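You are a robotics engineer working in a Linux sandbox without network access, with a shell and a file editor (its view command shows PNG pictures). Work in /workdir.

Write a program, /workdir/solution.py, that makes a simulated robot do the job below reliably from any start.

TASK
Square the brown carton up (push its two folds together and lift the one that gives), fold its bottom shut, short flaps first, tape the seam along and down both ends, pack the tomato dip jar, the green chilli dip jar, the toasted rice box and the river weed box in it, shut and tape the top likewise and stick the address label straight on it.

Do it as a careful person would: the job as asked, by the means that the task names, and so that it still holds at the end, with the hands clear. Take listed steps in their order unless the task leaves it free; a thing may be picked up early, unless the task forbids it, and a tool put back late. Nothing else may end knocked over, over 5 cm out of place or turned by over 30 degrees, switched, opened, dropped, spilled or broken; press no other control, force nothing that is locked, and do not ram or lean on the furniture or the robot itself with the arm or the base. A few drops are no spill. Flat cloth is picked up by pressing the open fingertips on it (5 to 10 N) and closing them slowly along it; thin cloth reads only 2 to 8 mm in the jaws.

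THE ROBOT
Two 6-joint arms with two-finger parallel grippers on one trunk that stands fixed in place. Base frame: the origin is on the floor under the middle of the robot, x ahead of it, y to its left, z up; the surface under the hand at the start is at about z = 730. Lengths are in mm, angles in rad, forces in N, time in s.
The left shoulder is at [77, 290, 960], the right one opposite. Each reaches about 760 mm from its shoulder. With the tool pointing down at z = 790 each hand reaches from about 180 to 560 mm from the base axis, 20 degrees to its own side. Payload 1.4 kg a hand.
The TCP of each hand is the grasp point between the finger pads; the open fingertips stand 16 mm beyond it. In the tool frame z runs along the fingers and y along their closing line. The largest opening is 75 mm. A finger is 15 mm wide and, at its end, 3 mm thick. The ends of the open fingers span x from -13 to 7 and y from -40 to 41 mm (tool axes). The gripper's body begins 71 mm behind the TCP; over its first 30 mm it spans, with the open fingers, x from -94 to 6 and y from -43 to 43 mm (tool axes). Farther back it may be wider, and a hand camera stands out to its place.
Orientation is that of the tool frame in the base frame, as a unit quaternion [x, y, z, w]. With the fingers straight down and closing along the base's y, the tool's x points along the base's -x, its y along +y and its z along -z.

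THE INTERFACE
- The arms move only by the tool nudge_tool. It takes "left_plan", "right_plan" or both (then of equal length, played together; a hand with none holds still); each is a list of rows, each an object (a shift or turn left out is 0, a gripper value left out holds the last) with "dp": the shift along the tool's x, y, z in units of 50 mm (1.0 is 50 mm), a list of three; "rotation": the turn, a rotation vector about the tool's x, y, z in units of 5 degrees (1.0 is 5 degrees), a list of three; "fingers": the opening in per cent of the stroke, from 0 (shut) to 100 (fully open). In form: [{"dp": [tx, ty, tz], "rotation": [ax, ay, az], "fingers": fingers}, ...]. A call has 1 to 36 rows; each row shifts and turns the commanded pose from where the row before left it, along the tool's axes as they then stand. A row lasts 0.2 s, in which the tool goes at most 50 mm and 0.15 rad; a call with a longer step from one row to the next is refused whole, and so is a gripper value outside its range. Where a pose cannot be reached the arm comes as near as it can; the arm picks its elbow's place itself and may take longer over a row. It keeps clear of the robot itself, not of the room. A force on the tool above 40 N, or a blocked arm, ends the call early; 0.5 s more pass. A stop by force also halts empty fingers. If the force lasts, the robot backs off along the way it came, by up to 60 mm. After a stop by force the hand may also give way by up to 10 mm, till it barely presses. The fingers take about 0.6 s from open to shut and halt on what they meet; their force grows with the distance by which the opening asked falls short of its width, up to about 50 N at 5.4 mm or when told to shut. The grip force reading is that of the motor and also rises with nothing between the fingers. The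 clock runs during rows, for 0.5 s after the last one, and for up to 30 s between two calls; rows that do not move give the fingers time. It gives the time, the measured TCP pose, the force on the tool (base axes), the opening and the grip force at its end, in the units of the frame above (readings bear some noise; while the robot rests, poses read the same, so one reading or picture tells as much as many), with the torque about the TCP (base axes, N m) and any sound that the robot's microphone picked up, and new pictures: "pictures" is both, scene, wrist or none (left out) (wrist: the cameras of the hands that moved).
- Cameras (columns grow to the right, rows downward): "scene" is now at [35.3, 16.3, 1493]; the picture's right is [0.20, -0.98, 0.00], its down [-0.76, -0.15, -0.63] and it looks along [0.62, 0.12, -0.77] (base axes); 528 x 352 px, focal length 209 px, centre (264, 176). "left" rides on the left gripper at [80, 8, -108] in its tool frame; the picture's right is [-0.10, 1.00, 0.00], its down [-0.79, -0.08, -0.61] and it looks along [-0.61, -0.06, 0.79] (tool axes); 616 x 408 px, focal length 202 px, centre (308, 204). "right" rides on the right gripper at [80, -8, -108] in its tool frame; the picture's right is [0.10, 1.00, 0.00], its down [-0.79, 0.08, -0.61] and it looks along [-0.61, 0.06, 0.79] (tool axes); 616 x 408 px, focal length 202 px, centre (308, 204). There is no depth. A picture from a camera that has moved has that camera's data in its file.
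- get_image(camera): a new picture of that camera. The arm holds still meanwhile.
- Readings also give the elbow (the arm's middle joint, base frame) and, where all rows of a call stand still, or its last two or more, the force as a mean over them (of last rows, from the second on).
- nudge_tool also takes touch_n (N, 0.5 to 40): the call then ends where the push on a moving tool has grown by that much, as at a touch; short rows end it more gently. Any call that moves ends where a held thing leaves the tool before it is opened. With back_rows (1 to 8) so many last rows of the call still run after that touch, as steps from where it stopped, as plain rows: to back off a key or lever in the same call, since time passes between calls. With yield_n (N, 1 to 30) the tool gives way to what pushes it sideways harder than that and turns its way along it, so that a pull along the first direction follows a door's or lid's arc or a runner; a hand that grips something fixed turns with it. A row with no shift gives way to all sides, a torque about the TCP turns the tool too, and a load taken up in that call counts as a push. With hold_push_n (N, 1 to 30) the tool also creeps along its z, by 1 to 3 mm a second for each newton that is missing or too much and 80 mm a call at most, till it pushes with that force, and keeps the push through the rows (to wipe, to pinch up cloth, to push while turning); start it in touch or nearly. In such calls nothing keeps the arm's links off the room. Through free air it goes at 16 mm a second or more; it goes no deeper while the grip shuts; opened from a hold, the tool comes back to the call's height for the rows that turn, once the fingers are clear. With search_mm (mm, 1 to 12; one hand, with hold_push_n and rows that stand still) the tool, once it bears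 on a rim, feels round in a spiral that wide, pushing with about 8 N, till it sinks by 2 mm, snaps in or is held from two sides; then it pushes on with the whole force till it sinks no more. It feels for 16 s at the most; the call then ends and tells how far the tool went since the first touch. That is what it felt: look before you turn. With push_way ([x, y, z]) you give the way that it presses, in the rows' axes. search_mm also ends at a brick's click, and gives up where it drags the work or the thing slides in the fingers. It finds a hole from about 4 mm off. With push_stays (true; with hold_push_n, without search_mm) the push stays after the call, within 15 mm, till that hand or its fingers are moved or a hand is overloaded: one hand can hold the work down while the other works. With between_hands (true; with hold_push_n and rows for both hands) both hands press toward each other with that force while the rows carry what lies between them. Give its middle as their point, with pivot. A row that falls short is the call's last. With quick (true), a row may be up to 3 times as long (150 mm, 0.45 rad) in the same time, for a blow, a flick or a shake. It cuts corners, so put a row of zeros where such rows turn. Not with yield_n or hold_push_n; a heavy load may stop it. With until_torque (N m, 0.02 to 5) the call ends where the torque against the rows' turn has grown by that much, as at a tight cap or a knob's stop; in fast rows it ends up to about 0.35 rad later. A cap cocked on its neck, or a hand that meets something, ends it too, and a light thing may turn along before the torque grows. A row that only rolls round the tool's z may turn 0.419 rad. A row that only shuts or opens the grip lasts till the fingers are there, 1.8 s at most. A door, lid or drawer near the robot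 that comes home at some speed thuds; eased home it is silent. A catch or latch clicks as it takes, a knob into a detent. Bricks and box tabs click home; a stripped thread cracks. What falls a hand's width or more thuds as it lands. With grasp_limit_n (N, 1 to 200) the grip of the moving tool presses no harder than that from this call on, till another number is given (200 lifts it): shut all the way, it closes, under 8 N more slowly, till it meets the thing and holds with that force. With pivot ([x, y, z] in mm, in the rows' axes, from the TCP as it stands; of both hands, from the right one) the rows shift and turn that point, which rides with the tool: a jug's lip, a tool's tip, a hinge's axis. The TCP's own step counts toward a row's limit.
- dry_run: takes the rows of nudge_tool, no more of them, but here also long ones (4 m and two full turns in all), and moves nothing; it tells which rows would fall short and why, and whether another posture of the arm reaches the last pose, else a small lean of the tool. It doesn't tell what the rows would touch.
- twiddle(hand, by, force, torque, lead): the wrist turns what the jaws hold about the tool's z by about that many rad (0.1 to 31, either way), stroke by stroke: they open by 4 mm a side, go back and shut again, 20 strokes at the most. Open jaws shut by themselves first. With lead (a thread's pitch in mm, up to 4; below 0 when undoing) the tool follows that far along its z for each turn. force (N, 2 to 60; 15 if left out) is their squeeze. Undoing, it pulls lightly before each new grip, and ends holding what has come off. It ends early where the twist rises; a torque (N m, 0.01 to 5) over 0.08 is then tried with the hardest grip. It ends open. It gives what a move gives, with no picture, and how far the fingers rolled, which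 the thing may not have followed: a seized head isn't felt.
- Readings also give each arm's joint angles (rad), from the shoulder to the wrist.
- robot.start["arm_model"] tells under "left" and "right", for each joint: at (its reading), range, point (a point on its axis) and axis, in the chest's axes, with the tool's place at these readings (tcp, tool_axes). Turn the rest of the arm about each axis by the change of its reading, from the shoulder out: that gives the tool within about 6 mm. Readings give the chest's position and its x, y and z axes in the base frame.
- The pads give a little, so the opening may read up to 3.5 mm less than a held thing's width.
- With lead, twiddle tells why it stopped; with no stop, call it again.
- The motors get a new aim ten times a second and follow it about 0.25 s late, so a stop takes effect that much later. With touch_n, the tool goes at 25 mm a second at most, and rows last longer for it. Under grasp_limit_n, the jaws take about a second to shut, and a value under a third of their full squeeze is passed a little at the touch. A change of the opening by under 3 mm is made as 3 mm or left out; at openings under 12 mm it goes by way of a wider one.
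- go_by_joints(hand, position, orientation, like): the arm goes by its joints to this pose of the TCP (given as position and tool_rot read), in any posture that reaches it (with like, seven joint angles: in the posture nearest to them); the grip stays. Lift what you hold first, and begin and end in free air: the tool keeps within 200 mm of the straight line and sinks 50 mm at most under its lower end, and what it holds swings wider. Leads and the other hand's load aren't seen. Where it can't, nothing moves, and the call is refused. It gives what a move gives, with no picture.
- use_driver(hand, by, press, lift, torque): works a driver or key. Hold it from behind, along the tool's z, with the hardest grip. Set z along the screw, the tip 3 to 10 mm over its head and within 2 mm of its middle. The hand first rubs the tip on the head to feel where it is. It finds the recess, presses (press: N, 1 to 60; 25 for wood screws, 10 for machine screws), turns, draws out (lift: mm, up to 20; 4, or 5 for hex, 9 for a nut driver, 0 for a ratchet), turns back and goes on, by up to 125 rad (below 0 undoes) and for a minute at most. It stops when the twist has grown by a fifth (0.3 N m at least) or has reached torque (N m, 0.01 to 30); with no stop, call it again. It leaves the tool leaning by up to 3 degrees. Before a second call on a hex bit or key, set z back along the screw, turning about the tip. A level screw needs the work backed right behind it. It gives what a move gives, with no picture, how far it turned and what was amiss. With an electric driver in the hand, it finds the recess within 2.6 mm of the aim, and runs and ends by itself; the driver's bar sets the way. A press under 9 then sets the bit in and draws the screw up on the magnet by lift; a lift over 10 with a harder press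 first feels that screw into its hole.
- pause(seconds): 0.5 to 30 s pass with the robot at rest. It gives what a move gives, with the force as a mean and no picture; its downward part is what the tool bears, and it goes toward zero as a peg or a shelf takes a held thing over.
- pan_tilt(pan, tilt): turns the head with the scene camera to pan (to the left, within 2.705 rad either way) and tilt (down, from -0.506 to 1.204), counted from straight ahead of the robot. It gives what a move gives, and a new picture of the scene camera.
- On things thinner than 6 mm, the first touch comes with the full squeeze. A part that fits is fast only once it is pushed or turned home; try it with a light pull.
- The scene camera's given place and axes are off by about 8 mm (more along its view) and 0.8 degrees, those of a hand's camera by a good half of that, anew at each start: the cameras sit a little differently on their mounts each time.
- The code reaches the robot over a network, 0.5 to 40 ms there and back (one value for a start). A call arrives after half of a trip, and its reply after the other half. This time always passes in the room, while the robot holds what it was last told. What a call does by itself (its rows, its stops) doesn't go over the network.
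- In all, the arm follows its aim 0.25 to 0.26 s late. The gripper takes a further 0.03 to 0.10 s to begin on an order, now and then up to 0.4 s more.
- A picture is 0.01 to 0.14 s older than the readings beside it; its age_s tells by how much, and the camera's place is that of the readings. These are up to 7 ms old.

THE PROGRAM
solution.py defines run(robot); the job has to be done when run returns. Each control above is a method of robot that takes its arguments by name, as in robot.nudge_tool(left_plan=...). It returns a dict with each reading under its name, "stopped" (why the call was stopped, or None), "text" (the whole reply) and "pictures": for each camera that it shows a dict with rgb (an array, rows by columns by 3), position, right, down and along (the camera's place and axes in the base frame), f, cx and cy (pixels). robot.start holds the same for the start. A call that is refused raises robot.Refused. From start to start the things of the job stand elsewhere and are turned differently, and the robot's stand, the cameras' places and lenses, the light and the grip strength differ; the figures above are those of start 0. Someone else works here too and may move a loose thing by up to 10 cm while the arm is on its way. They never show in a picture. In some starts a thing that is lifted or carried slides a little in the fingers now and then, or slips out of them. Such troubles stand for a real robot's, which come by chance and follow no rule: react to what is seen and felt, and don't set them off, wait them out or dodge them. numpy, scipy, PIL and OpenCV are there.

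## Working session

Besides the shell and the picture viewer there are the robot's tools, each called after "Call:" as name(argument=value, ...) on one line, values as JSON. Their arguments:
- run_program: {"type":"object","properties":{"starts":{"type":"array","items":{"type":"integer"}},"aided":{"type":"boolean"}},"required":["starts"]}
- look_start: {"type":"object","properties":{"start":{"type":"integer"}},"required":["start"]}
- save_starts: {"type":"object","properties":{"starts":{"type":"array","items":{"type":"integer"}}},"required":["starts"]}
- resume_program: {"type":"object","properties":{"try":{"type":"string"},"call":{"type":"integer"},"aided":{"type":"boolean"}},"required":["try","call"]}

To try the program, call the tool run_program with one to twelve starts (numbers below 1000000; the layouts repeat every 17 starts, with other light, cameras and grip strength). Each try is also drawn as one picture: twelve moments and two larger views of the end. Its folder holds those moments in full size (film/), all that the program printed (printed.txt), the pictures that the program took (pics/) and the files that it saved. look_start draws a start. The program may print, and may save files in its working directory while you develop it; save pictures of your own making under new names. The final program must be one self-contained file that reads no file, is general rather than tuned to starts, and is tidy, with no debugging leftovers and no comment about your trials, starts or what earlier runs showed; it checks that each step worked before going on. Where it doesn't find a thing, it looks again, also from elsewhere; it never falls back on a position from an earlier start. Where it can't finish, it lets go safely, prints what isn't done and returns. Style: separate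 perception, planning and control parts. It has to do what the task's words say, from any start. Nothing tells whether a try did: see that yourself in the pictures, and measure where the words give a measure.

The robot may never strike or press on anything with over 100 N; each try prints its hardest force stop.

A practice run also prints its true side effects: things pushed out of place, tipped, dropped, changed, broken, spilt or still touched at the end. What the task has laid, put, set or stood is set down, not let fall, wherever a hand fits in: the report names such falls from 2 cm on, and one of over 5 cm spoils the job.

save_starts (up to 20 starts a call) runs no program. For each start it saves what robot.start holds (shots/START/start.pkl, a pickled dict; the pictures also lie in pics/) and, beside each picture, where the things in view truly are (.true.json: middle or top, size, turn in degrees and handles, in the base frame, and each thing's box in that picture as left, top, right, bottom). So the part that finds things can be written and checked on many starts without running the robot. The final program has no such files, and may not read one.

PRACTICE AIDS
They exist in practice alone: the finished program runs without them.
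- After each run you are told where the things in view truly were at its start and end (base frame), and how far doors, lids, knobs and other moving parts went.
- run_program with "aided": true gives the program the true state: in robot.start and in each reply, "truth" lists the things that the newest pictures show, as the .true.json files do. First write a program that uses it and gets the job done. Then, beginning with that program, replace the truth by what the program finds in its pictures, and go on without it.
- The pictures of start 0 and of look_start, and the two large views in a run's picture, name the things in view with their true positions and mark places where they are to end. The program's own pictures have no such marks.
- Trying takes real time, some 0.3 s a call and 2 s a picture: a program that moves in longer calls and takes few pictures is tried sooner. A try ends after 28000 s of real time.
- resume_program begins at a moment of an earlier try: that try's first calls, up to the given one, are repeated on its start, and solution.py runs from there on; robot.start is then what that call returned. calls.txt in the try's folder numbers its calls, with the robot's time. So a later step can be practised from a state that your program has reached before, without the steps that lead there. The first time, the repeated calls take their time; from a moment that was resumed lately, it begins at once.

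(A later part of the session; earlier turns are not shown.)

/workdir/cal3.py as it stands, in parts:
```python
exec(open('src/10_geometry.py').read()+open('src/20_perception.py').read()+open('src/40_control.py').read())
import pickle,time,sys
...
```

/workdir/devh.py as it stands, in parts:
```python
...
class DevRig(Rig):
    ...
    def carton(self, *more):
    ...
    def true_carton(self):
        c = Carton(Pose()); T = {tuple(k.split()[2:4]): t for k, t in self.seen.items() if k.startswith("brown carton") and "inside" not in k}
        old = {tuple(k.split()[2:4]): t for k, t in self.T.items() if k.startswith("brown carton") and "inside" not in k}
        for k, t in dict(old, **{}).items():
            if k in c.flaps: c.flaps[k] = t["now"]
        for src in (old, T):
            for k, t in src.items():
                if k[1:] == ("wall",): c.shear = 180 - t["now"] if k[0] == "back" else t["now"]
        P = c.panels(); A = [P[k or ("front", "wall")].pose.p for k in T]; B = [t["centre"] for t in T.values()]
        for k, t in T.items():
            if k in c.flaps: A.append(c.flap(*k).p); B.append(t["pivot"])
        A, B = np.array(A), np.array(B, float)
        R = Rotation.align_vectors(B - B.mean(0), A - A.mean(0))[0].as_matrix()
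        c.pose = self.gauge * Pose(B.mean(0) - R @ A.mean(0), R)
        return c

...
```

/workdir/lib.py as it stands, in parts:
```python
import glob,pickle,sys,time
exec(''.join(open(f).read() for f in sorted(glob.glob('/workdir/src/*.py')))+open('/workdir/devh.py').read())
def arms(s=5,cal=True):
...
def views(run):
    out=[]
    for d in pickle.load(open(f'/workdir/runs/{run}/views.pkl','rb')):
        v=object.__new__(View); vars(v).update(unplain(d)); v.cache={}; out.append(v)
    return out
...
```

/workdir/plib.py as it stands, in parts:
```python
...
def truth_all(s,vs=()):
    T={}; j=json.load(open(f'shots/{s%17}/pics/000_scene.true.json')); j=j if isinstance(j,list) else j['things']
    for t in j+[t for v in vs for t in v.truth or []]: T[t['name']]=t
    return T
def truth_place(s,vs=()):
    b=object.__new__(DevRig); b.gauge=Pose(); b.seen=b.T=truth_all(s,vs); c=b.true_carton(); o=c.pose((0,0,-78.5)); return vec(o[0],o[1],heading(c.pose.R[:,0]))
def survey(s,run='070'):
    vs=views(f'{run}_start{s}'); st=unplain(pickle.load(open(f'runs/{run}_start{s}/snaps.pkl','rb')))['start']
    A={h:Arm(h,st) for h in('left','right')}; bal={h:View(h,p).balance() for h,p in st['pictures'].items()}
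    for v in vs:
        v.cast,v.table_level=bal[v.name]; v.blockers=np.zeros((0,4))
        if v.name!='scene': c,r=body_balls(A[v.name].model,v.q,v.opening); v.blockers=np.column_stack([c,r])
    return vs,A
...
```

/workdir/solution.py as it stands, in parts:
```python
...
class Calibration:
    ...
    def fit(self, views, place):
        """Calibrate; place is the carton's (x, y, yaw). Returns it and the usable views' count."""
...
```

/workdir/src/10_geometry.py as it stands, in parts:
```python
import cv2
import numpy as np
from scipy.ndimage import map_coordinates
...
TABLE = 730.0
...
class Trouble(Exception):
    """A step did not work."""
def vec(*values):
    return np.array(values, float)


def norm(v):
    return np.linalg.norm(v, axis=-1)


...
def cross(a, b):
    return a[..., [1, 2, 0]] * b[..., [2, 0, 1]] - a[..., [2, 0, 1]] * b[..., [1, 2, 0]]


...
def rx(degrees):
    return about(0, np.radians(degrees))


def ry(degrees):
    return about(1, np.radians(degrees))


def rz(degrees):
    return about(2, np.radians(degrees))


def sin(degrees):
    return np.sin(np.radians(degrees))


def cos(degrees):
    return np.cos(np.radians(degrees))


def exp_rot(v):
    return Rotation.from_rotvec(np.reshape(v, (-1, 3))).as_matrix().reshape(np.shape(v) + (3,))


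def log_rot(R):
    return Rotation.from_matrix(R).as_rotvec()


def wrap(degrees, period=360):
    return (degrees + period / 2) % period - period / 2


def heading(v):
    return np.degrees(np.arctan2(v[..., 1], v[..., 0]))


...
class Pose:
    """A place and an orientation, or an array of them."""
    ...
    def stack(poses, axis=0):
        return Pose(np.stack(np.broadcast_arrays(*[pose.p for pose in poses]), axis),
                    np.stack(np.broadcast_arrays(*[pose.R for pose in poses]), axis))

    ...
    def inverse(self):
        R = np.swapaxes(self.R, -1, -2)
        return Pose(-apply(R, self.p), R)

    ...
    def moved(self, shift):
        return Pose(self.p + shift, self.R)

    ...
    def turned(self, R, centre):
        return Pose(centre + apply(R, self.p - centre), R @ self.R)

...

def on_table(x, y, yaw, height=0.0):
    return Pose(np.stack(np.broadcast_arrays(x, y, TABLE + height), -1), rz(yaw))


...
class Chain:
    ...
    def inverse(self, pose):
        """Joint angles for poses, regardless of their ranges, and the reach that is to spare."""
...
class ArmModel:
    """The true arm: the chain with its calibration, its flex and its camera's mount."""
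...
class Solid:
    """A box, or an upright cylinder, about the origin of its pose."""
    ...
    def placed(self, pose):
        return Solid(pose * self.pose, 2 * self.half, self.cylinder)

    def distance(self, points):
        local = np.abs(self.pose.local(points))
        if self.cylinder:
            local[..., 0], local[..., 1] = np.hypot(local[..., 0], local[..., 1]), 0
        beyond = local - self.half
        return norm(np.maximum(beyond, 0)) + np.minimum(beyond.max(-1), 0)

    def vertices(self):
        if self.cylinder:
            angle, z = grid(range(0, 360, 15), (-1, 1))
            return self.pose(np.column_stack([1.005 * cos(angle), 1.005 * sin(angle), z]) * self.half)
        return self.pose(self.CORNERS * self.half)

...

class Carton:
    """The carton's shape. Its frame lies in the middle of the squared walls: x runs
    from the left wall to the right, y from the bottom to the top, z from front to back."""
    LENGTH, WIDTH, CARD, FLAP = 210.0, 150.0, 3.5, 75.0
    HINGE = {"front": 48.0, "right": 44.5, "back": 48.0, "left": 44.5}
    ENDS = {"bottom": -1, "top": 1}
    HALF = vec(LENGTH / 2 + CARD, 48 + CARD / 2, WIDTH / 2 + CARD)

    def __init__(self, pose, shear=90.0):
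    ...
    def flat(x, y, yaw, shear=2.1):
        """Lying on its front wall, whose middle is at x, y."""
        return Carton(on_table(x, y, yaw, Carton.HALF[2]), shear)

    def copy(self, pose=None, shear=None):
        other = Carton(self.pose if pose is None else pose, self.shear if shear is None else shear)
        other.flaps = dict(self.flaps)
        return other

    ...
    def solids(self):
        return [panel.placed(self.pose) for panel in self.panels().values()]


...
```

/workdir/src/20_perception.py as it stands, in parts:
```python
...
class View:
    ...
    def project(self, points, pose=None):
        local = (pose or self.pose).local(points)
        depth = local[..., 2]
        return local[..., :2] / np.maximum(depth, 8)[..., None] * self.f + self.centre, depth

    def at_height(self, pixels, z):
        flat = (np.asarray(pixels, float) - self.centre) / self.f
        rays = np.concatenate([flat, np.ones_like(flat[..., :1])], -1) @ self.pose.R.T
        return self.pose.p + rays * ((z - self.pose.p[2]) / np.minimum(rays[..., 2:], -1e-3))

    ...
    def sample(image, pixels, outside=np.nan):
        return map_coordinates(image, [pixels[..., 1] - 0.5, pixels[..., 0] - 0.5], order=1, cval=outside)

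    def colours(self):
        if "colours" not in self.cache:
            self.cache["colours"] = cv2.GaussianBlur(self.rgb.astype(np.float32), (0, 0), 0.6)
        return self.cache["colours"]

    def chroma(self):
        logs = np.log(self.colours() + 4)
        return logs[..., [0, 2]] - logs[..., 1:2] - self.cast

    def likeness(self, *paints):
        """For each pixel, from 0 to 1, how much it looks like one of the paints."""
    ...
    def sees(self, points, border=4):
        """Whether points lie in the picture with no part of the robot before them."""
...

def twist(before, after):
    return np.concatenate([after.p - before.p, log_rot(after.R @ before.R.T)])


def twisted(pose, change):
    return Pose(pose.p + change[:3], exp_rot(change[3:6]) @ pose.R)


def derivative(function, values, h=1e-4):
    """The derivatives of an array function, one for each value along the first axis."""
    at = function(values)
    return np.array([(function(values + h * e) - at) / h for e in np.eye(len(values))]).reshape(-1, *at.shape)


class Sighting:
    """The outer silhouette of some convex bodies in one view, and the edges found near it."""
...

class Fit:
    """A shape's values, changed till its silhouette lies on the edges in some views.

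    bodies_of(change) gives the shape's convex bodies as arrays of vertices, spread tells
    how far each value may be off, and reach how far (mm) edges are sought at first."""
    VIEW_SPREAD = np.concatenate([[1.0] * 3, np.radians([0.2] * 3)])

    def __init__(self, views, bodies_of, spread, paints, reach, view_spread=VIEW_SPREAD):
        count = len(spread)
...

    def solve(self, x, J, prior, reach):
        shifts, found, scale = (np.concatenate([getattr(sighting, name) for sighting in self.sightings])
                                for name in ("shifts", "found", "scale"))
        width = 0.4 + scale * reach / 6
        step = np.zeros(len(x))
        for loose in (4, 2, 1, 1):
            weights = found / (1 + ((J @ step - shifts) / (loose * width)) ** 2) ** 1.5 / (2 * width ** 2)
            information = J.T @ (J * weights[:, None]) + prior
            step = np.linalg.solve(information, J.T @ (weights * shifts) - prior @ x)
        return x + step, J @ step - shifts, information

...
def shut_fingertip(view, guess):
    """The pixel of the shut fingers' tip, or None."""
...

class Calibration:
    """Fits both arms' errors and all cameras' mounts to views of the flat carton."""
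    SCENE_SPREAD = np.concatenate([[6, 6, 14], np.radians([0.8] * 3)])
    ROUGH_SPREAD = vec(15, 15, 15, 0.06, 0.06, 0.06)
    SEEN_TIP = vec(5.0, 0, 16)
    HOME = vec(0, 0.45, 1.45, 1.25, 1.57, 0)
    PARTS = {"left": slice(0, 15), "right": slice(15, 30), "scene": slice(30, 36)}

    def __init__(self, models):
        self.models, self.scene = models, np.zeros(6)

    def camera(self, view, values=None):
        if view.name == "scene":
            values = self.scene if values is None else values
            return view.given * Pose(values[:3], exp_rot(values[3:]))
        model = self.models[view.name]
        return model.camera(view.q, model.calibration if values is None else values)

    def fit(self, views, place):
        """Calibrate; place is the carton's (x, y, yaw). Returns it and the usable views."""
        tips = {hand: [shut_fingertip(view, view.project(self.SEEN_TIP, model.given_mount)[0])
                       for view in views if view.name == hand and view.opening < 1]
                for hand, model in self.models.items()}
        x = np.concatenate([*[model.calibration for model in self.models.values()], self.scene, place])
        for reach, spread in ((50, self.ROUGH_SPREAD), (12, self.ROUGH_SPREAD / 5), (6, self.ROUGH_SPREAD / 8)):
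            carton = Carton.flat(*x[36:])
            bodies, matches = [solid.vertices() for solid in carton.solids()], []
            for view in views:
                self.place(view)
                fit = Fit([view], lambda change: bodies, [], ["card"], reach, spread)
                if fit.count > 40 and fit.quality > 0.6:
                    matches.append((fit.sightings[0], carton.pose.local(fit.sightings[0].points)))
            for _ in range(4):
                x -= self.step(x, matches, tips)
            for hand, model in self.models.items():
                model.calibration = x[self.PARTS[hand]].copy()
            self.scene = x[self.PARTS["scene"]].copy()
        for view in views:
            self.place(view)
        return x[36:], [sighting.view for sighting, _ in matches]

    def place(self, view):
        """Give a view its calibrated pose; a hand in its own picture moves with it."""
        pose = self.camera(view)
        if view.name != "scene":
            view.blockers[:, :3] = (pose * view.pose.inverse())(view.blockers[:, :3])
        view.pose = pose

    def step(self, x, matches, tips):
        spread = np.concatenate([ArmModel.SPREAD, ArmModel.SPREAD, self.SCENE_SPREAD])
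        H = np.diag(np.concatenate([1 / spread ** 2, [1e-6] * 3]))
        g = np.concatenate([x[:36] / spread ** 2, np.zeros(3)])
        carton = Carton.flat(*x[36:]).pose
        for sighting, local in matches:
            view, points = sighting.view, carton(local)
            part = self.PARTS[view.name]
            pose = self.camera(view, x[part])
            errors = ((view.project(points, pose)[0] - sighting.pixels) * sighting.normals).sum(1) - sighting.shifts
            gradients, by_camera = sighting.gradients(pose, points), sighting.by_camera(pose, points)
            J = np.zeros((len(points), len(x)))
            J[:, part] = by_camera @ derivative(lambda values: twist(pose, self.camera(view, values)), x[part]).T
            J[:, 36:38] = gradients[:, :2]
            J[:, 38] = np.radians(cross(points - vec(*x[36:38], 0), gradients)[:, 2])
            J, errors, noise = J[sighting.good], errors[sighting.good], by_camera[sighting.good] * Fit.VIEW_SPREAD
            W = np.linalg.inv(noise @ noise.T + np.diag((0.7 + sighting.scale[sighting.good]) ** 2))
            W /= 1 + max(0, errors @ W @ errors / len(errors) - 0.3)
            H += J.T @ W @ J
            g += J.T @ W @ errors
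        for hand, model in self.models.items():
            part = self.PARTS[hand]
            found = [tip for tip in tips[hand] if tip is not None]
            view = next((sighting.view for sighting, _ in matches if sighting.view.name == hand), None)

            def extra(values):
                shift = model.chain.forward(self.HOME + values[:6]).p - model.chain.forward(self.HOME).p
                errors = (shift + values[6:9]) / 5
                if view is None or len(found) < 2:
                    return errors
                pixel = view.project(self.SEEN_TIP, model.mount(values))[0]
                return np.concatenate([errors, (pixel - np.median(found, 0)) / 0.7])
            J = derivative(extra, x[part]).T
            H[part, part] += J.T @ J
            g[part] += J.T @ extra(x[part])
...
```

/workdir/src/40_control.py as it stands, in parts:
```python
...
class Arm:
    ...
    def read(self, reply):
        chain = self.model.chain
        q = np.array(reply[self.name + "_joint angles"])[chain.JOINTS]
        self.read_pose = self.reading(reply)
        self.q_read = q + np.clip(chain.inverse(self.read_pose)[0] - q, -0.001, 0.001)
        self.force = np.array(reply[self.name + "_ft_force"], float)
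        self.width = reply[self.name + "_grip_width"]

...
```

View /workdir/pics/a.png

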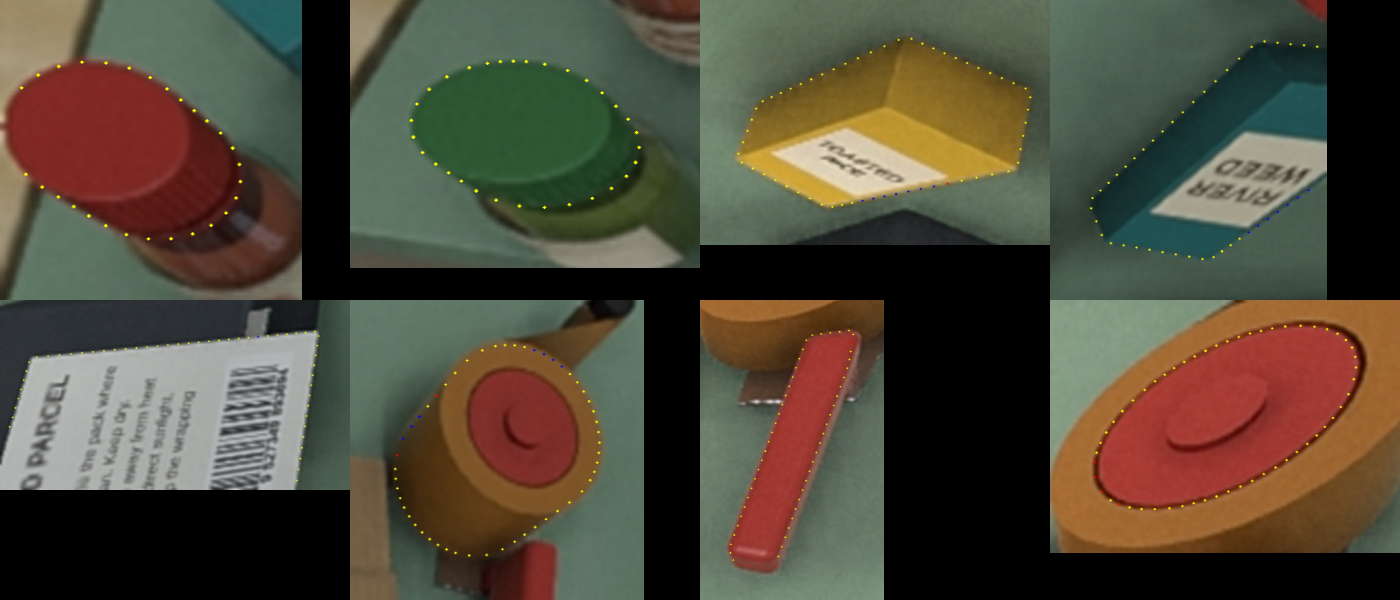

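```bash
cd /workdir && cat > t.py <<'EOF'
from plib import *
np.set_printoptions(precision=2,suppress=True,linewidth=200)
for FL,LE,dz in ((75,210,0),(74,210,0),(76,210,0),(75,211.5,0),(75,208.5,0),(75,210,2)):
    Carton.FLAP,Carton.LENGTH=FL,LE; Carton.HALF[2]=78.5+dz; out=[]
    for s in (0,5,7):
        vs,A=survey(s); place=truth_place(s,vs); C=Calibration({h:a.model for h,a in A.items()}); pl,ok=C.fit(vs,place); G=on_table(*pl)*on_table(*place).inverse()
        T=truth_all(s,vs); hv=[v for v in vs if v.name!='scene']; z=[]
        B=[x.vertices() for x in Carton.flat(*pl).solids()]; F=[Fit([v],lambda c:B,[],['card'],5,vec(3,3,3,.01,.01,.01)) for v in hv]
        for n,p,so in(('tomato dip jar','red',Solid(Pose((0,0,58.5)),(43.5,43.5,15),True)),('green chilli dip jar','green',Solid(Pose((0,0,58.5)),(43.5,43.5,15),True)),('address label','white',Solid(Pose((0,0,75)),(77,115,.1))),('toasted rice box','yellow',Solid(Pose((0,0,20)),(44,73.5,39)))):
            P=G*on_table(*T[n]['centre'][:2],T[n]['yaw']); V=[v for v in hv if v.sees(P.p[None]+40*Z,25)[0]]
            z.append(Fit(V,lambda c:[so.placed(P*Pose(c[:3],rz(c[3]))).vertices()],[10,10,10,5],[p],8).change[2])
        out.append([np.sqrt(np.mean([norm(f.cameras[0,:3])**2 for f in F])),*z])
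    print(FL,LE,dz,np.mean(out,0),np.array(out)[:,0])
EOF
python t.py
```

```text
75 210 0 [ 1.65 -3.23 -3.77 -3.79 -2.25] [1.51 1.72 1.72]
74 210 0 [ 1.82 -3.81 -4.23 -5.36 -3.67] [1.93 2.03 1.52]
76 210 0 [ 2.13 -2.6  -3.13 -2.32 -0.92] [2.16 1.92 2.31]
75 211.5 0 [ 1.66 -2.99 -3.51 -3.75 -2.29] [1.62 1.77 1.58]
75 208.5 0 [ 1.78 -3.55 -4.1  -3.78 -2.24] [1.66 1.73 1.94]
75 210 2 [ 1.64 -1.23 -1.8  -1.87 -0.31] [1.51 1.7  1.72]
```

```bash
cd /workdir && python - <<'EOF'
s=open('src/10_geometry.py').read()
s=s[:s.index('class Carton:')]
s=s.replace("import cv2\n","import copy\n\nimport cv2\n")
s=s.replace('''def on_table(''','''def twist(before, after):
    """The shift and the turn, in base axes, from one pose to another."""
    return np.concatenate([after.p - before.p, log_rot(after.R @ before.R.T)])


def twisted(pose, change):
    return Pose(pose.p + change[:3], exp_rot(change[3:6]) @ pose.R)


def on_table(''')
s+='''class Thing:
    """A rigid thing: the solids that fill it, and those (marks) that show its paints."""

    def __init__(self, name, shape, paints, marks=None, turns=range(0, 180, 15)):
        self.name, self.shape, self.paints, self.turns = name, shape, paints, turns
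        self.marks, self.pose = marks or shape, on_table(0, 0, 0)

    def at(self, pose):
        other = copy.copy(self)
        other.pose = pose
        return other

    def changed(self, change):
        return self.at(twisted(self.pose, change))

    def bodies(self):
        return [self.pose(mark.vertices()) for mark in self.marks]

    def solids(self):
        return [solid.placed(self.pose) for solid in self.shape]

    def balls(self, frame):
        """Balls that stand in for the thing, in the frame of the hand that carries it."""
        return np.vstack([solid.placed(frame.inverse()).balls(24) for solid in self.solids()])


def jar(name, paint):
    return Thing(name, [Solid(Pose((0, 0, 33)), (52, 52, 66), True)], [paint],
                 [Solid(Pose((0, 0, 58.5)), (43.5, 43.5, 15), True)], turns=[0])


def packet(name, paint, size):
    middle = Pose((0, 0, size[2] / 2))
    return Thing(name, [Solid(middle, size)], [paint], [Solid(middle, vec(*size) - (1, 1.5, 1))])


GOODS = [jar("tomato dip jar", "red"), jar("green chilli dip jar", "green"),
         packet("river weed box", "teal", (45, 85, 35)), packet("toasted rice box", "yellow", (45, 75, 40))]


class Label(Thing):
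    """The address label. Its y runs along it, away from the end that overhangs the feeder."""
    WIDTH, LENGTH, FEEDER_TOP = 76.0, 114.0, 75.0

    def __init__(self):
        super().__init__("address label", [Solid(Pose(), (self.WIDTH + 1, self.LENGTH + 1, 0.2))], ["white"])
        self.pose = on_table(0, 0, 0, self.FEEDER_TOP)

    def feeder(self):
        return Solid(self.pose * Pose((0, 25, -self.FEEDER_TOP / 2)), (120, 118, self.FEEDER_TOP))


class Gun(Thing):
    """The tape gun. Its frame is under its middle as it lies, x toward its head."""
    ROLLER, ROLLER_RADIUS = vec(141, -50, 29), 12.0
    WEIGHT, BALANCE = 4.3, vec(30, -5, 25)
    ROLL, HANDLE = vec(38, 10, 29), vec(-86.5, -17, 29)

    def __init__(self):
        shape = [Solid(Pose(self.ROLL), (105, 105, 56), True), Solid(Pose(self.HANDLE), (134, 22, 36)),
                 Solid(Pose(self.ROLLER), (24, 24, 56), True), Solid(Pose((118, -26, 29), rz(-55)), (50, 20, 56)),
                 Solid(Pose((0, -3, 3)), (70, 50, 6))]
        marks = [Solid(Pose(self.ROLL + (0, 0, 25)), (73, 73, 1), True), Solid(Pose(self.HANDLE), (127.5, 17.5, 29.5))]
        super().__init__("tape gun", shape, ["red"], marks, turns=range(0, 360, 8))


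class Carton(Thing):
    """The carton. Its frame lies in the middle of the squared walls: x runs from the
    left wall to the right, y from the bottom to the top, z from front to back."""
    LENGTH, WIDTH, CARD, FLAP = 210.0, 150.0, 3.5, 75.0
    HINGE = {"front": 48.0, "right": 44.5, "back": 48.0, "left": 44.5}
    ENDS = {"bottom": -1, "top": 1}
    HALF = vec(LENGTH / 2 + CARD, 48 + CARD / 2, WIDTH / 2 + CARD)
    FLAT = 2.1

    def __init__(self, pose=on_table(0, 0, 0, HALF[2]), shear=FLAT):
        self.name, self.paints, self.turns = "carton", ["card", "tape"], range(0, 180, 6)
        self.pose, self.shear = pose, shear
        self.flaps = {(wall, end): 0.0 for wall in self.HINGE for end in self.ENDS}

    def folded(self, flaps=(), shear=None):
        other = copy.copy(self)
        other.flaps, other.shear = {**self.flaps, **dict(flaps)}, self.shear if shear is None else shear
        return other

    def changed(self, change):
        """After the pose, a change may go on with the shear and the eight flaps."""
        other = super().changed(change)
        if len(change) == 6:
            return other
        return other.folded(zip(self.flaps, np.add(list(self.flaps.values()), change[7:])), self.shear + change[6])

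    def corners(self):
        """The four upright creases: front left, front right, back right, back left."""
        a, b = vec(-self.LENGTH / 2, 0, -self.WIDTH / 2), vec(self.LENGTH / 2, 0, -self.WIDTH / 2)
        side = self.WIDTH * vec(cos(self.shear), 0, sin(self.shear))
        return [a, b, b + side, a + side]

    def wall(self, name):
        """A wall's frame in the carton's: x along it, y up it, z inward. Also its length."""
        corners, i = self.corners(), list(self.HINGE).index(name)
        a, b = corners[i], corners[(i + 1) % 4]
        R = ry(-(0, self.shear, 180, self.shear + 180)[i])
        return Pose((a + b) / 2 - R[:, 2] * self.CARD / 2, R), norm(b - a)

    def hinge(self, name, end, angle=None):
        sign = self.ENDS[end]
        angle = self.flaps[name, end] if angle is None else angle
        return Pose((0, sign * self.HINGE[name], 0), np.diag([sign, sign, 1.0]) @ rx(angle))

    def flap(self, name, end, angle=None):
        """A flap's frame in the room: at its hinge, y out along it, z to its inner face."""
        return self.pose * self.wall(name)[0] * self.hinge(name, end, angle)

    def panels(self):
        """The twelve boards as solids in the carton's frame."""
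        panels = {}
        for name, hinge in self.HINGE.items():
            frame, length = self.wall(name)
            panels[name, "wall"] = Solid(frame, (length, 2 * hinge, self.CARD))
            for end in self.ENDS:
                panels[name, end] = Solid(frame * self.hinge(name, end) * Pose((0, self.FLAP / 2, 0)),
                                          (length - 2 * self.CARD, self.FLAP, self.CARD))
        return panels

    @property
    def shape(self):
        return list(self.panels().values())

    marks = shape
'''
open('src/10_geometry.py','w').write(s)

s=open('src/20_perception.py').read()
a=s.index('def twist(before'); b=s.index('def derivative')
s=s[:a]+s[b:]
a=s.index('class Fit:'); b=s.index('    def solve(self')
s=s[:a]+'''def leeway(shift, turn, lift=0.2, tilt=0.1):
    """How far a thing's pose may be off: in mm and degrees, along the table and off it."""
    return vec(shift, shift, lift, *np.radians([tilt, tilt, turn]))


class Fit:
    """A thing, changed till its silhouette lies on the edges in some views.

    The spread tells how far each of its values may be off, and the reach how far (mm)
    edges are sought at first. Each view's camera may give a little, too."""
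    VIEW_SPREAD = leeway(1.0, 0.2, 1.0, 0.2)

    def __init__(self, views, thing, spread, reach, view_spread=VIEW_SPREAD):
        count = len(spread)
        prior = np.diag(1 / np.concatenate([spread, *[view_spread] * len(views)]) ** 2)
        x = np.zeros(len(prior))
        for reach in [*np.geomspace(reach, 4, 2 + int(3 * np.log(reach / 4))), 4]:
            bodies = thing.changed(x[:count]).bodies()
            motions = derivative(lambda change: np.vstack(thing.changed(change).bodies()), x[:count])
            self.sightings, J = [], []
            for i, view in enumerate(views):
                own = slice(count + 6 * i, count + 6 * i + 6)
                sighting = Sighting(view, twisted(view.pose, x[own]), bodies, thing.paints, reach)
                rows = np.zeros((len(sighting.points), len(x)))
                rows[:, :count] = (sighting.blend @ motions * sighting.gradients(
                    sighting.pose, sighting.points)).sum(-1).T
                rows[:, own] = sighting.by_camera(sighting.pose, sighting.points)
                self.sightings.append(sighting)
                J.append(rows)
            x, errors, self.information = self.solve(x, np.vstack(J), prior, reach)
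        self.change, self.cameras = x[:count], x[count:].reshape(-1, 6)
        self.thing = thing.changed(self.change)
        for sighting, own in zip(self.sightings, np.split(errors, np.cumsum([len(rows) for rows in J]))):
            sighting.good = sighting.found & (np.abs(own) < 1 + 1.2 * sighting.scale)
        self.count = sum(sighting.good.sum() for sighting in self.sightings)
        self.quality = self.count / (len(errors) + 3)

'''+s[b:]
a=s.index('class Calibration:'); b=s.index('        for hand, model in self.models.items():\n            part = self.PARTS[hand]')
s=s[:a]+'''class Calibration:
    """Fits both arms' errors and all cameras' mounts to views of things on the table."""
    SCENE_SPREAD = leeway(6, 0.8, 14, 0.8)
    SEEN_TIP = vec(5.0, 0, 16)
    HOME = vec(0, 0.45, 1.45, 1.25, 1.57, 0)
    PARTS = {"left": slice(0, 15), "right": slice(15, 30), "scene": slice(30, 36)}

    def __init__(self, models):
        self.models, self.scene = models, np.zeros(6)

    def camera(self, view, values=None):
        if view.name == "scene":
            values = self.scene if values is None else values
            return view.given * Pose(values[:3], exp_rot(values[3:]))
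        model = self.models[view.name]
        return model.camera(view.q, model.calibration if values is None else values)

    def place(self, view):
        """Give a view its calibrated pose; a hand in its own picture moves with it."""
        pose = self.camera(view)
        if view.name != "scene":
            view.blockers[:, :3] = (pose * view.pose.inverse())(view.blockers[:, :3])
        view.pose = pose

    def fit(self, views, things, doubt):
        """Calibrate cameras that may be off by doubt (mm) and put the things right.

        Returns the views that were of use."""
        matches = []
        for view in views:
            fits = [Fit([view], thing, leeway(min(doubt, 4), 1), 2.5 * doubt + 4, leeway(doubt, doubt / 4, doubt, doubt / 4))
                    for thing in things]
            found = [(k, fit.sightings[0], fit.thing.pose.local(fit.sightings[0].points))
                     for k, fit in enumerate(fits) if fit.count > 12 and fit.quality > 0.6]
            matches += [(view, found)] * bool(found)
        tips = {hand: [shut_fingertip(view, view.project(self.SEEN_TIP, model.given_mount)[0])
                       for view in views if view.name == hand and view.opening < 1]
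                for hand, model in self.models.items()}
        x = np.concatenate([*[model.calibration for model in self.models.values()], self.scene])
        for _ in range(4):
            step = self.step(x, [thing.pose for thing in things], matches, tips)
            x -= step[:36]
            for thing, (dx, dy, turn) in zip(things, step[36:].reshape(-1, 3)):
                thing.pose = twisted(thing.pose, -vec(dx, dy, 0, 0, 0, turn))
        for hand, model in self.models.items():
            model.calibration = x[self.PARTS[hand]].copy()
        self.scene = x[self.PARTS["scene"]].copy()
        for view in views:
            self.place(view)
        return [view for view, _ in matches]

    def step(self, x, poses, matches, tips):
        spread = np.concatenate([ArmModel.SPREAD, ArmModel.SPREAD, self.SCENE_SPREAD])
        H = np.diag(1 / np.concatenate([spread, [100, 100, 0.5] * len(poses)]) ** 2)
        g = np.concatenate([x / spread ** 2, np.zeros(3 * len(poses))])
        for view, found in matches:
            part, rows = self.PARTS[view.name], []
            pose = self.camera(view, x[part])
            by_values = derivative(lambda values: twist(pose, self.camera(view, values)), x[part]).T
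            for k, sighting, local in found:
                points = poses[k](local)
                errors = ((view.project(points, pose)[0] - sighting.pixels) * sighting.normals).sum(1) - sighting.shifts
                gradients, by_camera = sighting.gradients(pose, points), sighting.by_camera(pose, points)
                J = np.zeros((len(points), len(g)))
                J[:, part] = by_camera @ by_values
                J[:, 36 + 3 * k:39 + 3 * k] = np.column_stack([gradients[:, :2], cross(points - poses[k].p, gradients)[:, 2]])
                rows.append((np.column_stack([by_camera * Fit.VIEW_SPREAD, errors, J])
                             / (0.7 + sighting.scale[:, None]))[sighting.good])
            noise, errors, J = np.split(np.vstack(rows), [6, 7], 1)
            both = np.hstack([errors, J])
            both = both.T @ (both - noise @ np.linalg.solve(noise.T @ noise + np.eye(6), noise.T @ both))
            both /= 1 + max(0, both[0, 0] / len(errors) - 0.3)
            H += both[1:, 1:]
            g += both[1:, 0]
'''+s[b:]
s=s.replace('''            view = next((sighting.view for sighting, _ in matches if sighting.view.name == hand), None)''','''            view = next((view for view, _ in matches if view.name == hand), None)''')
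open('src/20_perception.py','w').write(s)
EOF
cat > src/25_finding.py <<'EOF'


# ======================================================================
# Perception: finding the table and the things on it
# ======================================================================

class Table:
    """The green table and what bounds it. Its x points to the wall, its y to the left."""

    def __init__(self, view):
        x, y = np.meshgrid(np.arange(0, 1250, 4.0), np.arange(-1000, 700, 4.0), indexing="ij")
        points = np.stack([x, y, 0 * x + TABLE], -1)
        pixels = view.project(points)[0]
        green, white = (view.sample(view.likeness(paint), pixels, 0) > 0.5 for paint in ("table", "white"))
        green = cv2.morphologyEx(green.astype(np.uint8), cv2.MORPH_OPEN, np.ones((3, 3)))
        labels = cv2.connectedComponents(cv2.dilate(green, np.ones((7, 7))))[1] * green
        if not green.any():
            raise Trouble("the table is not in sight")
        top = points[labels == np.argmax(np.bincount(labels[labels > 0])), :2]
        middle, size, angle = cv2.minAreaRect(np.float32(top))
        yaw = wrap(angle + 90 * (size[0] > size[1]), 180)
        self.pose, self.half = on_table(*middle, yaw), vec(min(size), max(size)) / 2
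        if not (200 < self.half[0] and self.half[1] < 600):
            raise Trouble("the table is not wholly in sight")
        self.leaflet = self.find_leaflet(self.pose.local(points), white)

    def find_leaflet(self, local, white):
        """The pose of the foot of the instruction sheet that leans at the back, and its width."""
        white = white & (np.abs(local[..., :2]) < self.half - 10).all(-1)
        labels = cv2.connectedComponents(cv2.morphologyEx(white.astype(np.uint8), cv2.MORPH_CLOSE, np.ones((3, 3))))[1]
        blobs = [local[labels == k] for k in range(1, labels.max() + 1)]
        sheet = max(blobs, key=lambda blob: np.ptp(blob[:, 1]), default=np.zeros((1, 3)))
        if np.ptp(sheet[:, 1]) < 250:
            return self.pose * Pose((self.half[0] - 200, 0, 0)), 2 * self.half[1]
        front = np.percentile(sheet[:, 0], 1)
        foot = sheet[sheet[:, 0] < front + 35, 1]
        return self.pose * Pose((front, (foot.min() + foot.max()) / 2, 0)), np.ptp(foot)

    def inset(self, points):
        """How far points lie within the table's edges."""
        return (self.half - np.abs(self.pose.local(points)[..., :2])).min(-1)

    def solids(self):
        """The wall, the leaflet, and room for whatever stands on the table to the left."""
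        (depth, width), (foot, span) = self.half, self.leaflet
        return [Solid(self.pose * Pose((depth + 100, 0, 300)), (200, 2400, 800)),
                Solid(foot * Pose(vec(0, 0, 0), ry(26)) * Pose((30, 0, 150)), (64, span + 10, 304)),
                Solid(self.pose * Pose((0, width + 335, 0)), (2 * depth, 600, 80)),
                Solid(self.pose * Pose((130, width + 580, 0)), (2 * depth - 200, 600, 440))]


def silhouette(view, bodies):
    mask = np.zeros(view.rgb.shape[:2], np.uint8)
    for body in bodies:
        hull = cv2.convexHull(np.int32(np.clip(16 * (view.project(body)[0] - 0.5), -1e6, 1e6)))
        cv2.fillConvexPoly(mask, hull, 1, shift=4)
    return mask > 0


def search(view, thing, allowed, turns=None):
    """Seek a thing anywhere on the table, resting as it did. Returns the best fit, or None."""
    painted = cv2.morphologyEx((view.likeness(*thing.paints) > 0.5).astype(np.uint8), cv2.MORPH_CLOSE, np.ones((2, 2)))
    _, labels, boxes, centres = cv2.connectedComponentsWithStats(painted)
    bodies = thing.bodies()
    anchor = (np.vstack(bodies) if isinstance(thing, Carton) else bodies[0]).mean(0)
    area = cv2.contourArea(cv2.convexHull(np.float32(np.vstack(bodies)[:, :2])))
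    guesses = []
    for box, centre in zip(boxes[1:], centres[1:]):
        place = view.at_height(centre + 0.5, anchor[2])
        if not (0.08 < box[4] * (norm(place - view.pose.p) / view.f) ** 2 / area < 8 and allowed(place)):
            continue
        for turn in thing.turns if turns is None else turns:
            mask = silhouette(view, [(body - anchor) @ rz(turn).T + place for body in bodies])
            touched = np.unique(labels[mask])
            overlap = (mask & (labels > 0)).sum() / (mask.sum() + boxes[touched[touched > 0], 4].sum() + 1)
            guesses.append((overlap, thing.pose.turned(rz(turn), anchor).moved(place - anchor)))
    guesses.sort(key=lambda guess: -guess[0])
    fits = [Fit([view], thing.at(pose), leeway(15, 12), 30 if area > 2e4 else 14)
            for overlap, pose in guesses[:4] if overlap > max(0.15, 0.7 * guesses[0][0])]
    fits = [fit for fit in fits if fit.quality > 0.45 and fit.count > 7 and allowed(fit.thing.pose.p)]
    return max(fits, key=lambda fit: fit.quality, default=None)


def right_way_round(view, carton):
    """The flat carton, turned so that the slits between its flaps lie where they are seen."""
    def darkness(guess):
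        x, y = np.meshgrid(np.arange(33, 58, 2.0), [-110, -95, -80, -65, 65, 80, 95, 110])
        points = guess.pose(np.stack([x, y, 0 * x + 10 - Carton.HALF[2]], -1))
        level = view.sample(view.colours()[..., 0], view.project(points)[0])
        return np.nanmedian(1 - level.min(1) / level.max(1))
    other = carton.at(carton.pose.turned(rz(180), carton.pose((Carton.WIDTH / 2, 0, 0))))
    return max((carton, other), key=darkness)
EOF
python - <<'EOF'
s=open('/workdir/devh.py').read()
s=s.replace("c = Carton(Pose()); T =","c = Carton(Pose(), 90); T =").replace("A.append(c.flap(*k).p)","A.append(c.flap(*k).p)")
open('/workdir/devh.py','w').write(s)
EOF
cat > t.py <<'EOF'
from plib import *
ims=[]
for s in range(9):
    vs,A=survey(s); v=vs[2]; T=truth_all(s,vs); t0=time.time(); tb=Table(v); o=f'{s} table {tb.pose.p[:2].round(0)} {heading(tb.pose.R[:,0]):.0f} {2*tb.half.round(0)} leaf {tb.leaflet[0].p[:2].round(0)} {tb.leaflet[1]:.0f}'
    found=[]; im=cv2.resize(v.rgb[...,::-1],None,fx=2,fy=2)
    for th in [Carton(),Gun(),Label(),*GOODS]:
        f=search(v,th,lambda p:tb.inset(p)>-10 and all(so.distance(p*(1,1,0)+Z*750)>0 for x in found[1:] for so in x.solids()) and tb.leaflet[0].local(p)[0]<40+200*(abs(tb.leaflet[0].local(p)[1])>tb.leaflet[1]/2))
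        if f is None: o+=f' | {th.name} NONE'; continue
        x=f.thing
        if th.name=='carton': x=right_way_round(v,x); tr=truth_place(s,vs)
        else:
            t=T.get('red '+th.name,T.get(th.name)); tr=vec(*t['centre'][:2],t['yaw']) if t else vec(0,0,0)
        found.append(x); o+=f' | {th.name[:4]} {(x.pose.p[:2]-tr[:2]).round(0)}{"" if "jar" in th.name else round(wrap(heading(x.pose.R[:,0])-tr[2],360 if th.name in ("carton","tape gun") else 180))} {f.quality:.1f}'
    for so in [so for x in found for so in x.solids()]+[Solid(tb.pose,(*2*tb.half,0)),tb.solids()[1]]:
        cv2.polylines(im,[cv2.convexHull(np.int32(2*v.project(so.vertices())[0]))],True,(0,255,255))
    print(o,round(time.time()-t0,1)); ims.append(im[100:560,280:840])
sheet(ims,3,420,345)
EOF
python t.py
```

```text
0 table [ 574. -186.] 0 [644. 796.] leaf [ 684. -178.] 436 | cart [ 1. -6.]1 0.9 | tape [ 2. -7.]1 0.9 | addr [-1. -7.]0 0.9 | toma [ 1. -6.] 0.9 | gree [ 2. -5.] 0.8 | river weed box NONE | toas [ 2. -6.]5 0.8 0.5
1 table [ 632. -230.] -0 [652. 800.] leaf [ 756. -238.] 444 | cart [2. 4.]1 1.0 | tape [ 568. -497.]7 0.9 | addr [10.  1.]0 0.9 | toma [ 6. -1.] 0.9 | gree [ 3. -3.] 0.8 | river weed box NONE | toasted rice box NONE 0.5
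2 table [ 474. -224.] -45 [648. 818.] leaf [ 603. -273.] 444 | cart [ 9. -3.]1 0.8 | tape gun NONE | addr [26. -5.]0 0.9 | toma [23. -2.] 0.8 | gree [24.  1.] 0.8 | rive [23. -4.]-2 0.8 | toas [22. -3.]-1 0.8 0.5
3 table [ 630. -188.] 0 [644. 792.] leaf [ 752. -182.] 428 | cart [ 7. -6.]1 0.9 | tape [ 532. -454.]-8 0.9 | addr [ 1. -8.]0 0.9 | toma [ 3. -9.] 0.9 | gree [  2. -10.] 0.9 | rive [ 2. -9.]-1 0.8 | toasted rice box NONE 0.5
4 table [ 684. -230.] 0 [656. 804.] leaf [ 760. -288.] 440 | cart [1. 3.]1 0.9 | tape [ 567. -466.]16 0.9 | addr [4. 3.]0 0.9 | toma [ 4. -0.] 0.9 | gree [4. 1.] 0.8 | river weed box NONE | toas [11. -0.]2 0.8 0.5
5 table [ 669. -184.] -1 [652. 800.] leaf [ 798. -224.] 432 | cart [-12.   1.]0 0.9 | tape [-11.  -5.]-1 0.9 | addr [-3. -5.]-1 0.9 | toma [-3. -3.] 0.9 | gree [-5. -2.] 0.8 | rive [-4. -3.]-5 0.8 | toas [-2. -3.]-2 0.8 0.5
6 table [ 686. -220.] 1 [668. 814.] leaf [ 816. -224.] 448 | cart [-5. 18.]2 0.9 | tape [ 608. -520.]3 0.9 | addr [ 6. 20.]0 0.7 | toma [ 2. 14.] 0.9 | gree [ 1. 16.] 0.8 | rive [ 3. 17.]2 0.7 | toas [ 9. 17.]2 0.8 0.5
7 table [ 618. -242.] -0 [648. 802.] leaf [ 744. -250.] 436 | cart [-10.  -5.]0 0.9 | tape [ -8. -11.]1 0.9 | addr [-6. -8.]0 0.9 | toma [-6. -8.] 0.9 | gree [-5. -8.] 0.8 | rive [-7. -8.]1 0.8 | toasted rice box NONE 0.5
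8 table [ 636. -173.] 1 [640. 786.] leaf [ 761. -176.] 432 | cart [21.  7.]2 0.8 | tape [ 577. -449.]-3 0.9 | addr [4. 6.]1 0.9 | toma [10.  1.] 0.9 | gree [14.  5.] 0.7 | rive [8. 4.]2 0.8 | toasted rice box NONE 0.5
```

View /workdir/pics/a.png

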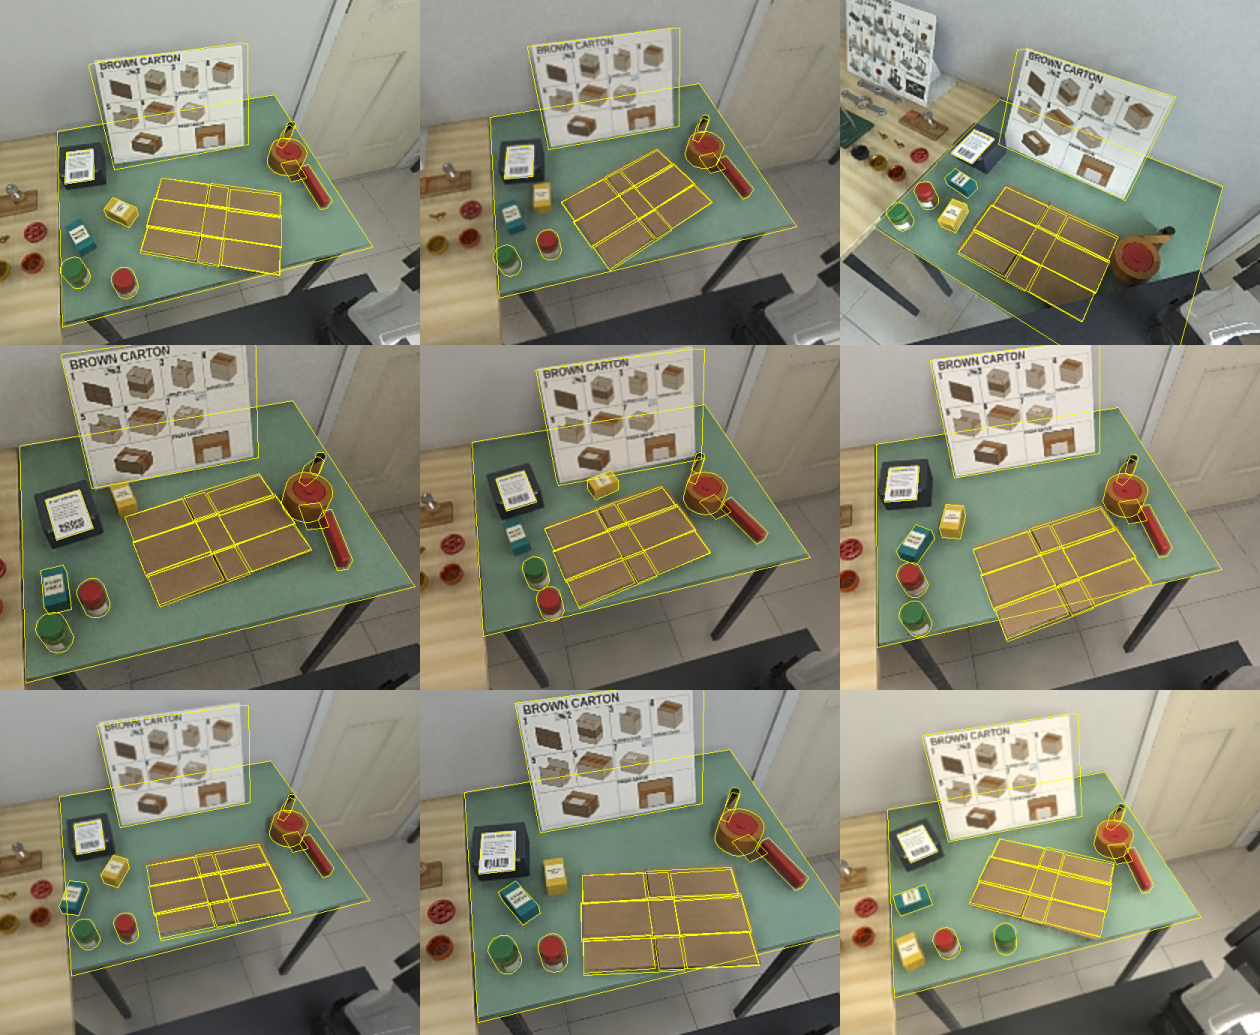

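```bash
cd /workdir && cat > t.py <<'EOF'
from plib import *
ims=[]
for s,n,p in((0,'river weed box','teal'),(1,'river weed box','teal'),(4,'river weed box','teal'),(1,'toasted rice box','yellow'),(7,'toasted rice box','yellow'),(8,'toasted rice box','yellow')):
    vs,A=survey(s); v=vs[2]; T=truth_all(s,vs); x,y=v.project(vec(*T[n]['centre']))[0].astype(int); w=np.s_[y-20:y+20,x-20:x+20]
    ims.append(np.vstack([v.rgb[w][...,::-1],np.uint8(255*np.dstack([v.likeness('white')[w],v.likeness(p)[w],v.likeness('card')[w]]))]))
    print(v.chroma()[y,x-8:x+9:2].T.round(2).tolist())
cv2.imwrite('pics/a.png',cv2.resize(np.hstack(ims),None,fx=5,fy=5,interpolation=0))
EOF
python t.py | cut -c1-260 | sed 's/\([0-9]\.[0-9][0-9]\)[0-9]*/\1/g'
```

```text
[[-0.21, -0.25, -0.03, 0.03, 0.03, 0.01, -0.03, -0.24, -0.56], [-0.17, -0.16, -0.08, -0.22, -0.14, -0.1, -0.08, -0.06, -0.05]]
[[-0.21, -0.08, -0.01, -0.03, -0.12, -0.31, -0.57, -0.47, -0.24], [-0.15, -0.1, -0.09, -0.08, -0.07, -0.06, -0.02, -0.04, -0.13]]
[[-0.22, -0.09, -0.01, -0.04, -0.12, -0.32, -0.62, -0.55, -0.27], [-0.16, -0.09, -0.08, -0.07, -0.07, -0.06, -0.02, -0.03, -0.1]]
[[-0.07, 0.09, 0.13, 0.14, 0.14, 0.16, 0.14, -0.04, -0.2], [-0.35, -0.47, -0.58, -0.69, -0.79, -0.8, -0.66, -0.41, -0.16]]
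[[-0.18, -0.15, 0.06, 0.03, 0.02, 0.02, 0.02, 0.03, 0.06], [-0.15, -0.25, -0.38, -0.16, -0.12, -0.13, -0.14, -0.15, -0.26]]
[[0.03, -0.01, 0.02, 0.09, 0.14, 0.16, 0.15, 0.13, 0.02], [-0.32, -0.19, -0.25, -0.46, -0.73, -0.91, -0.93, -0.71, -0.52]]
```

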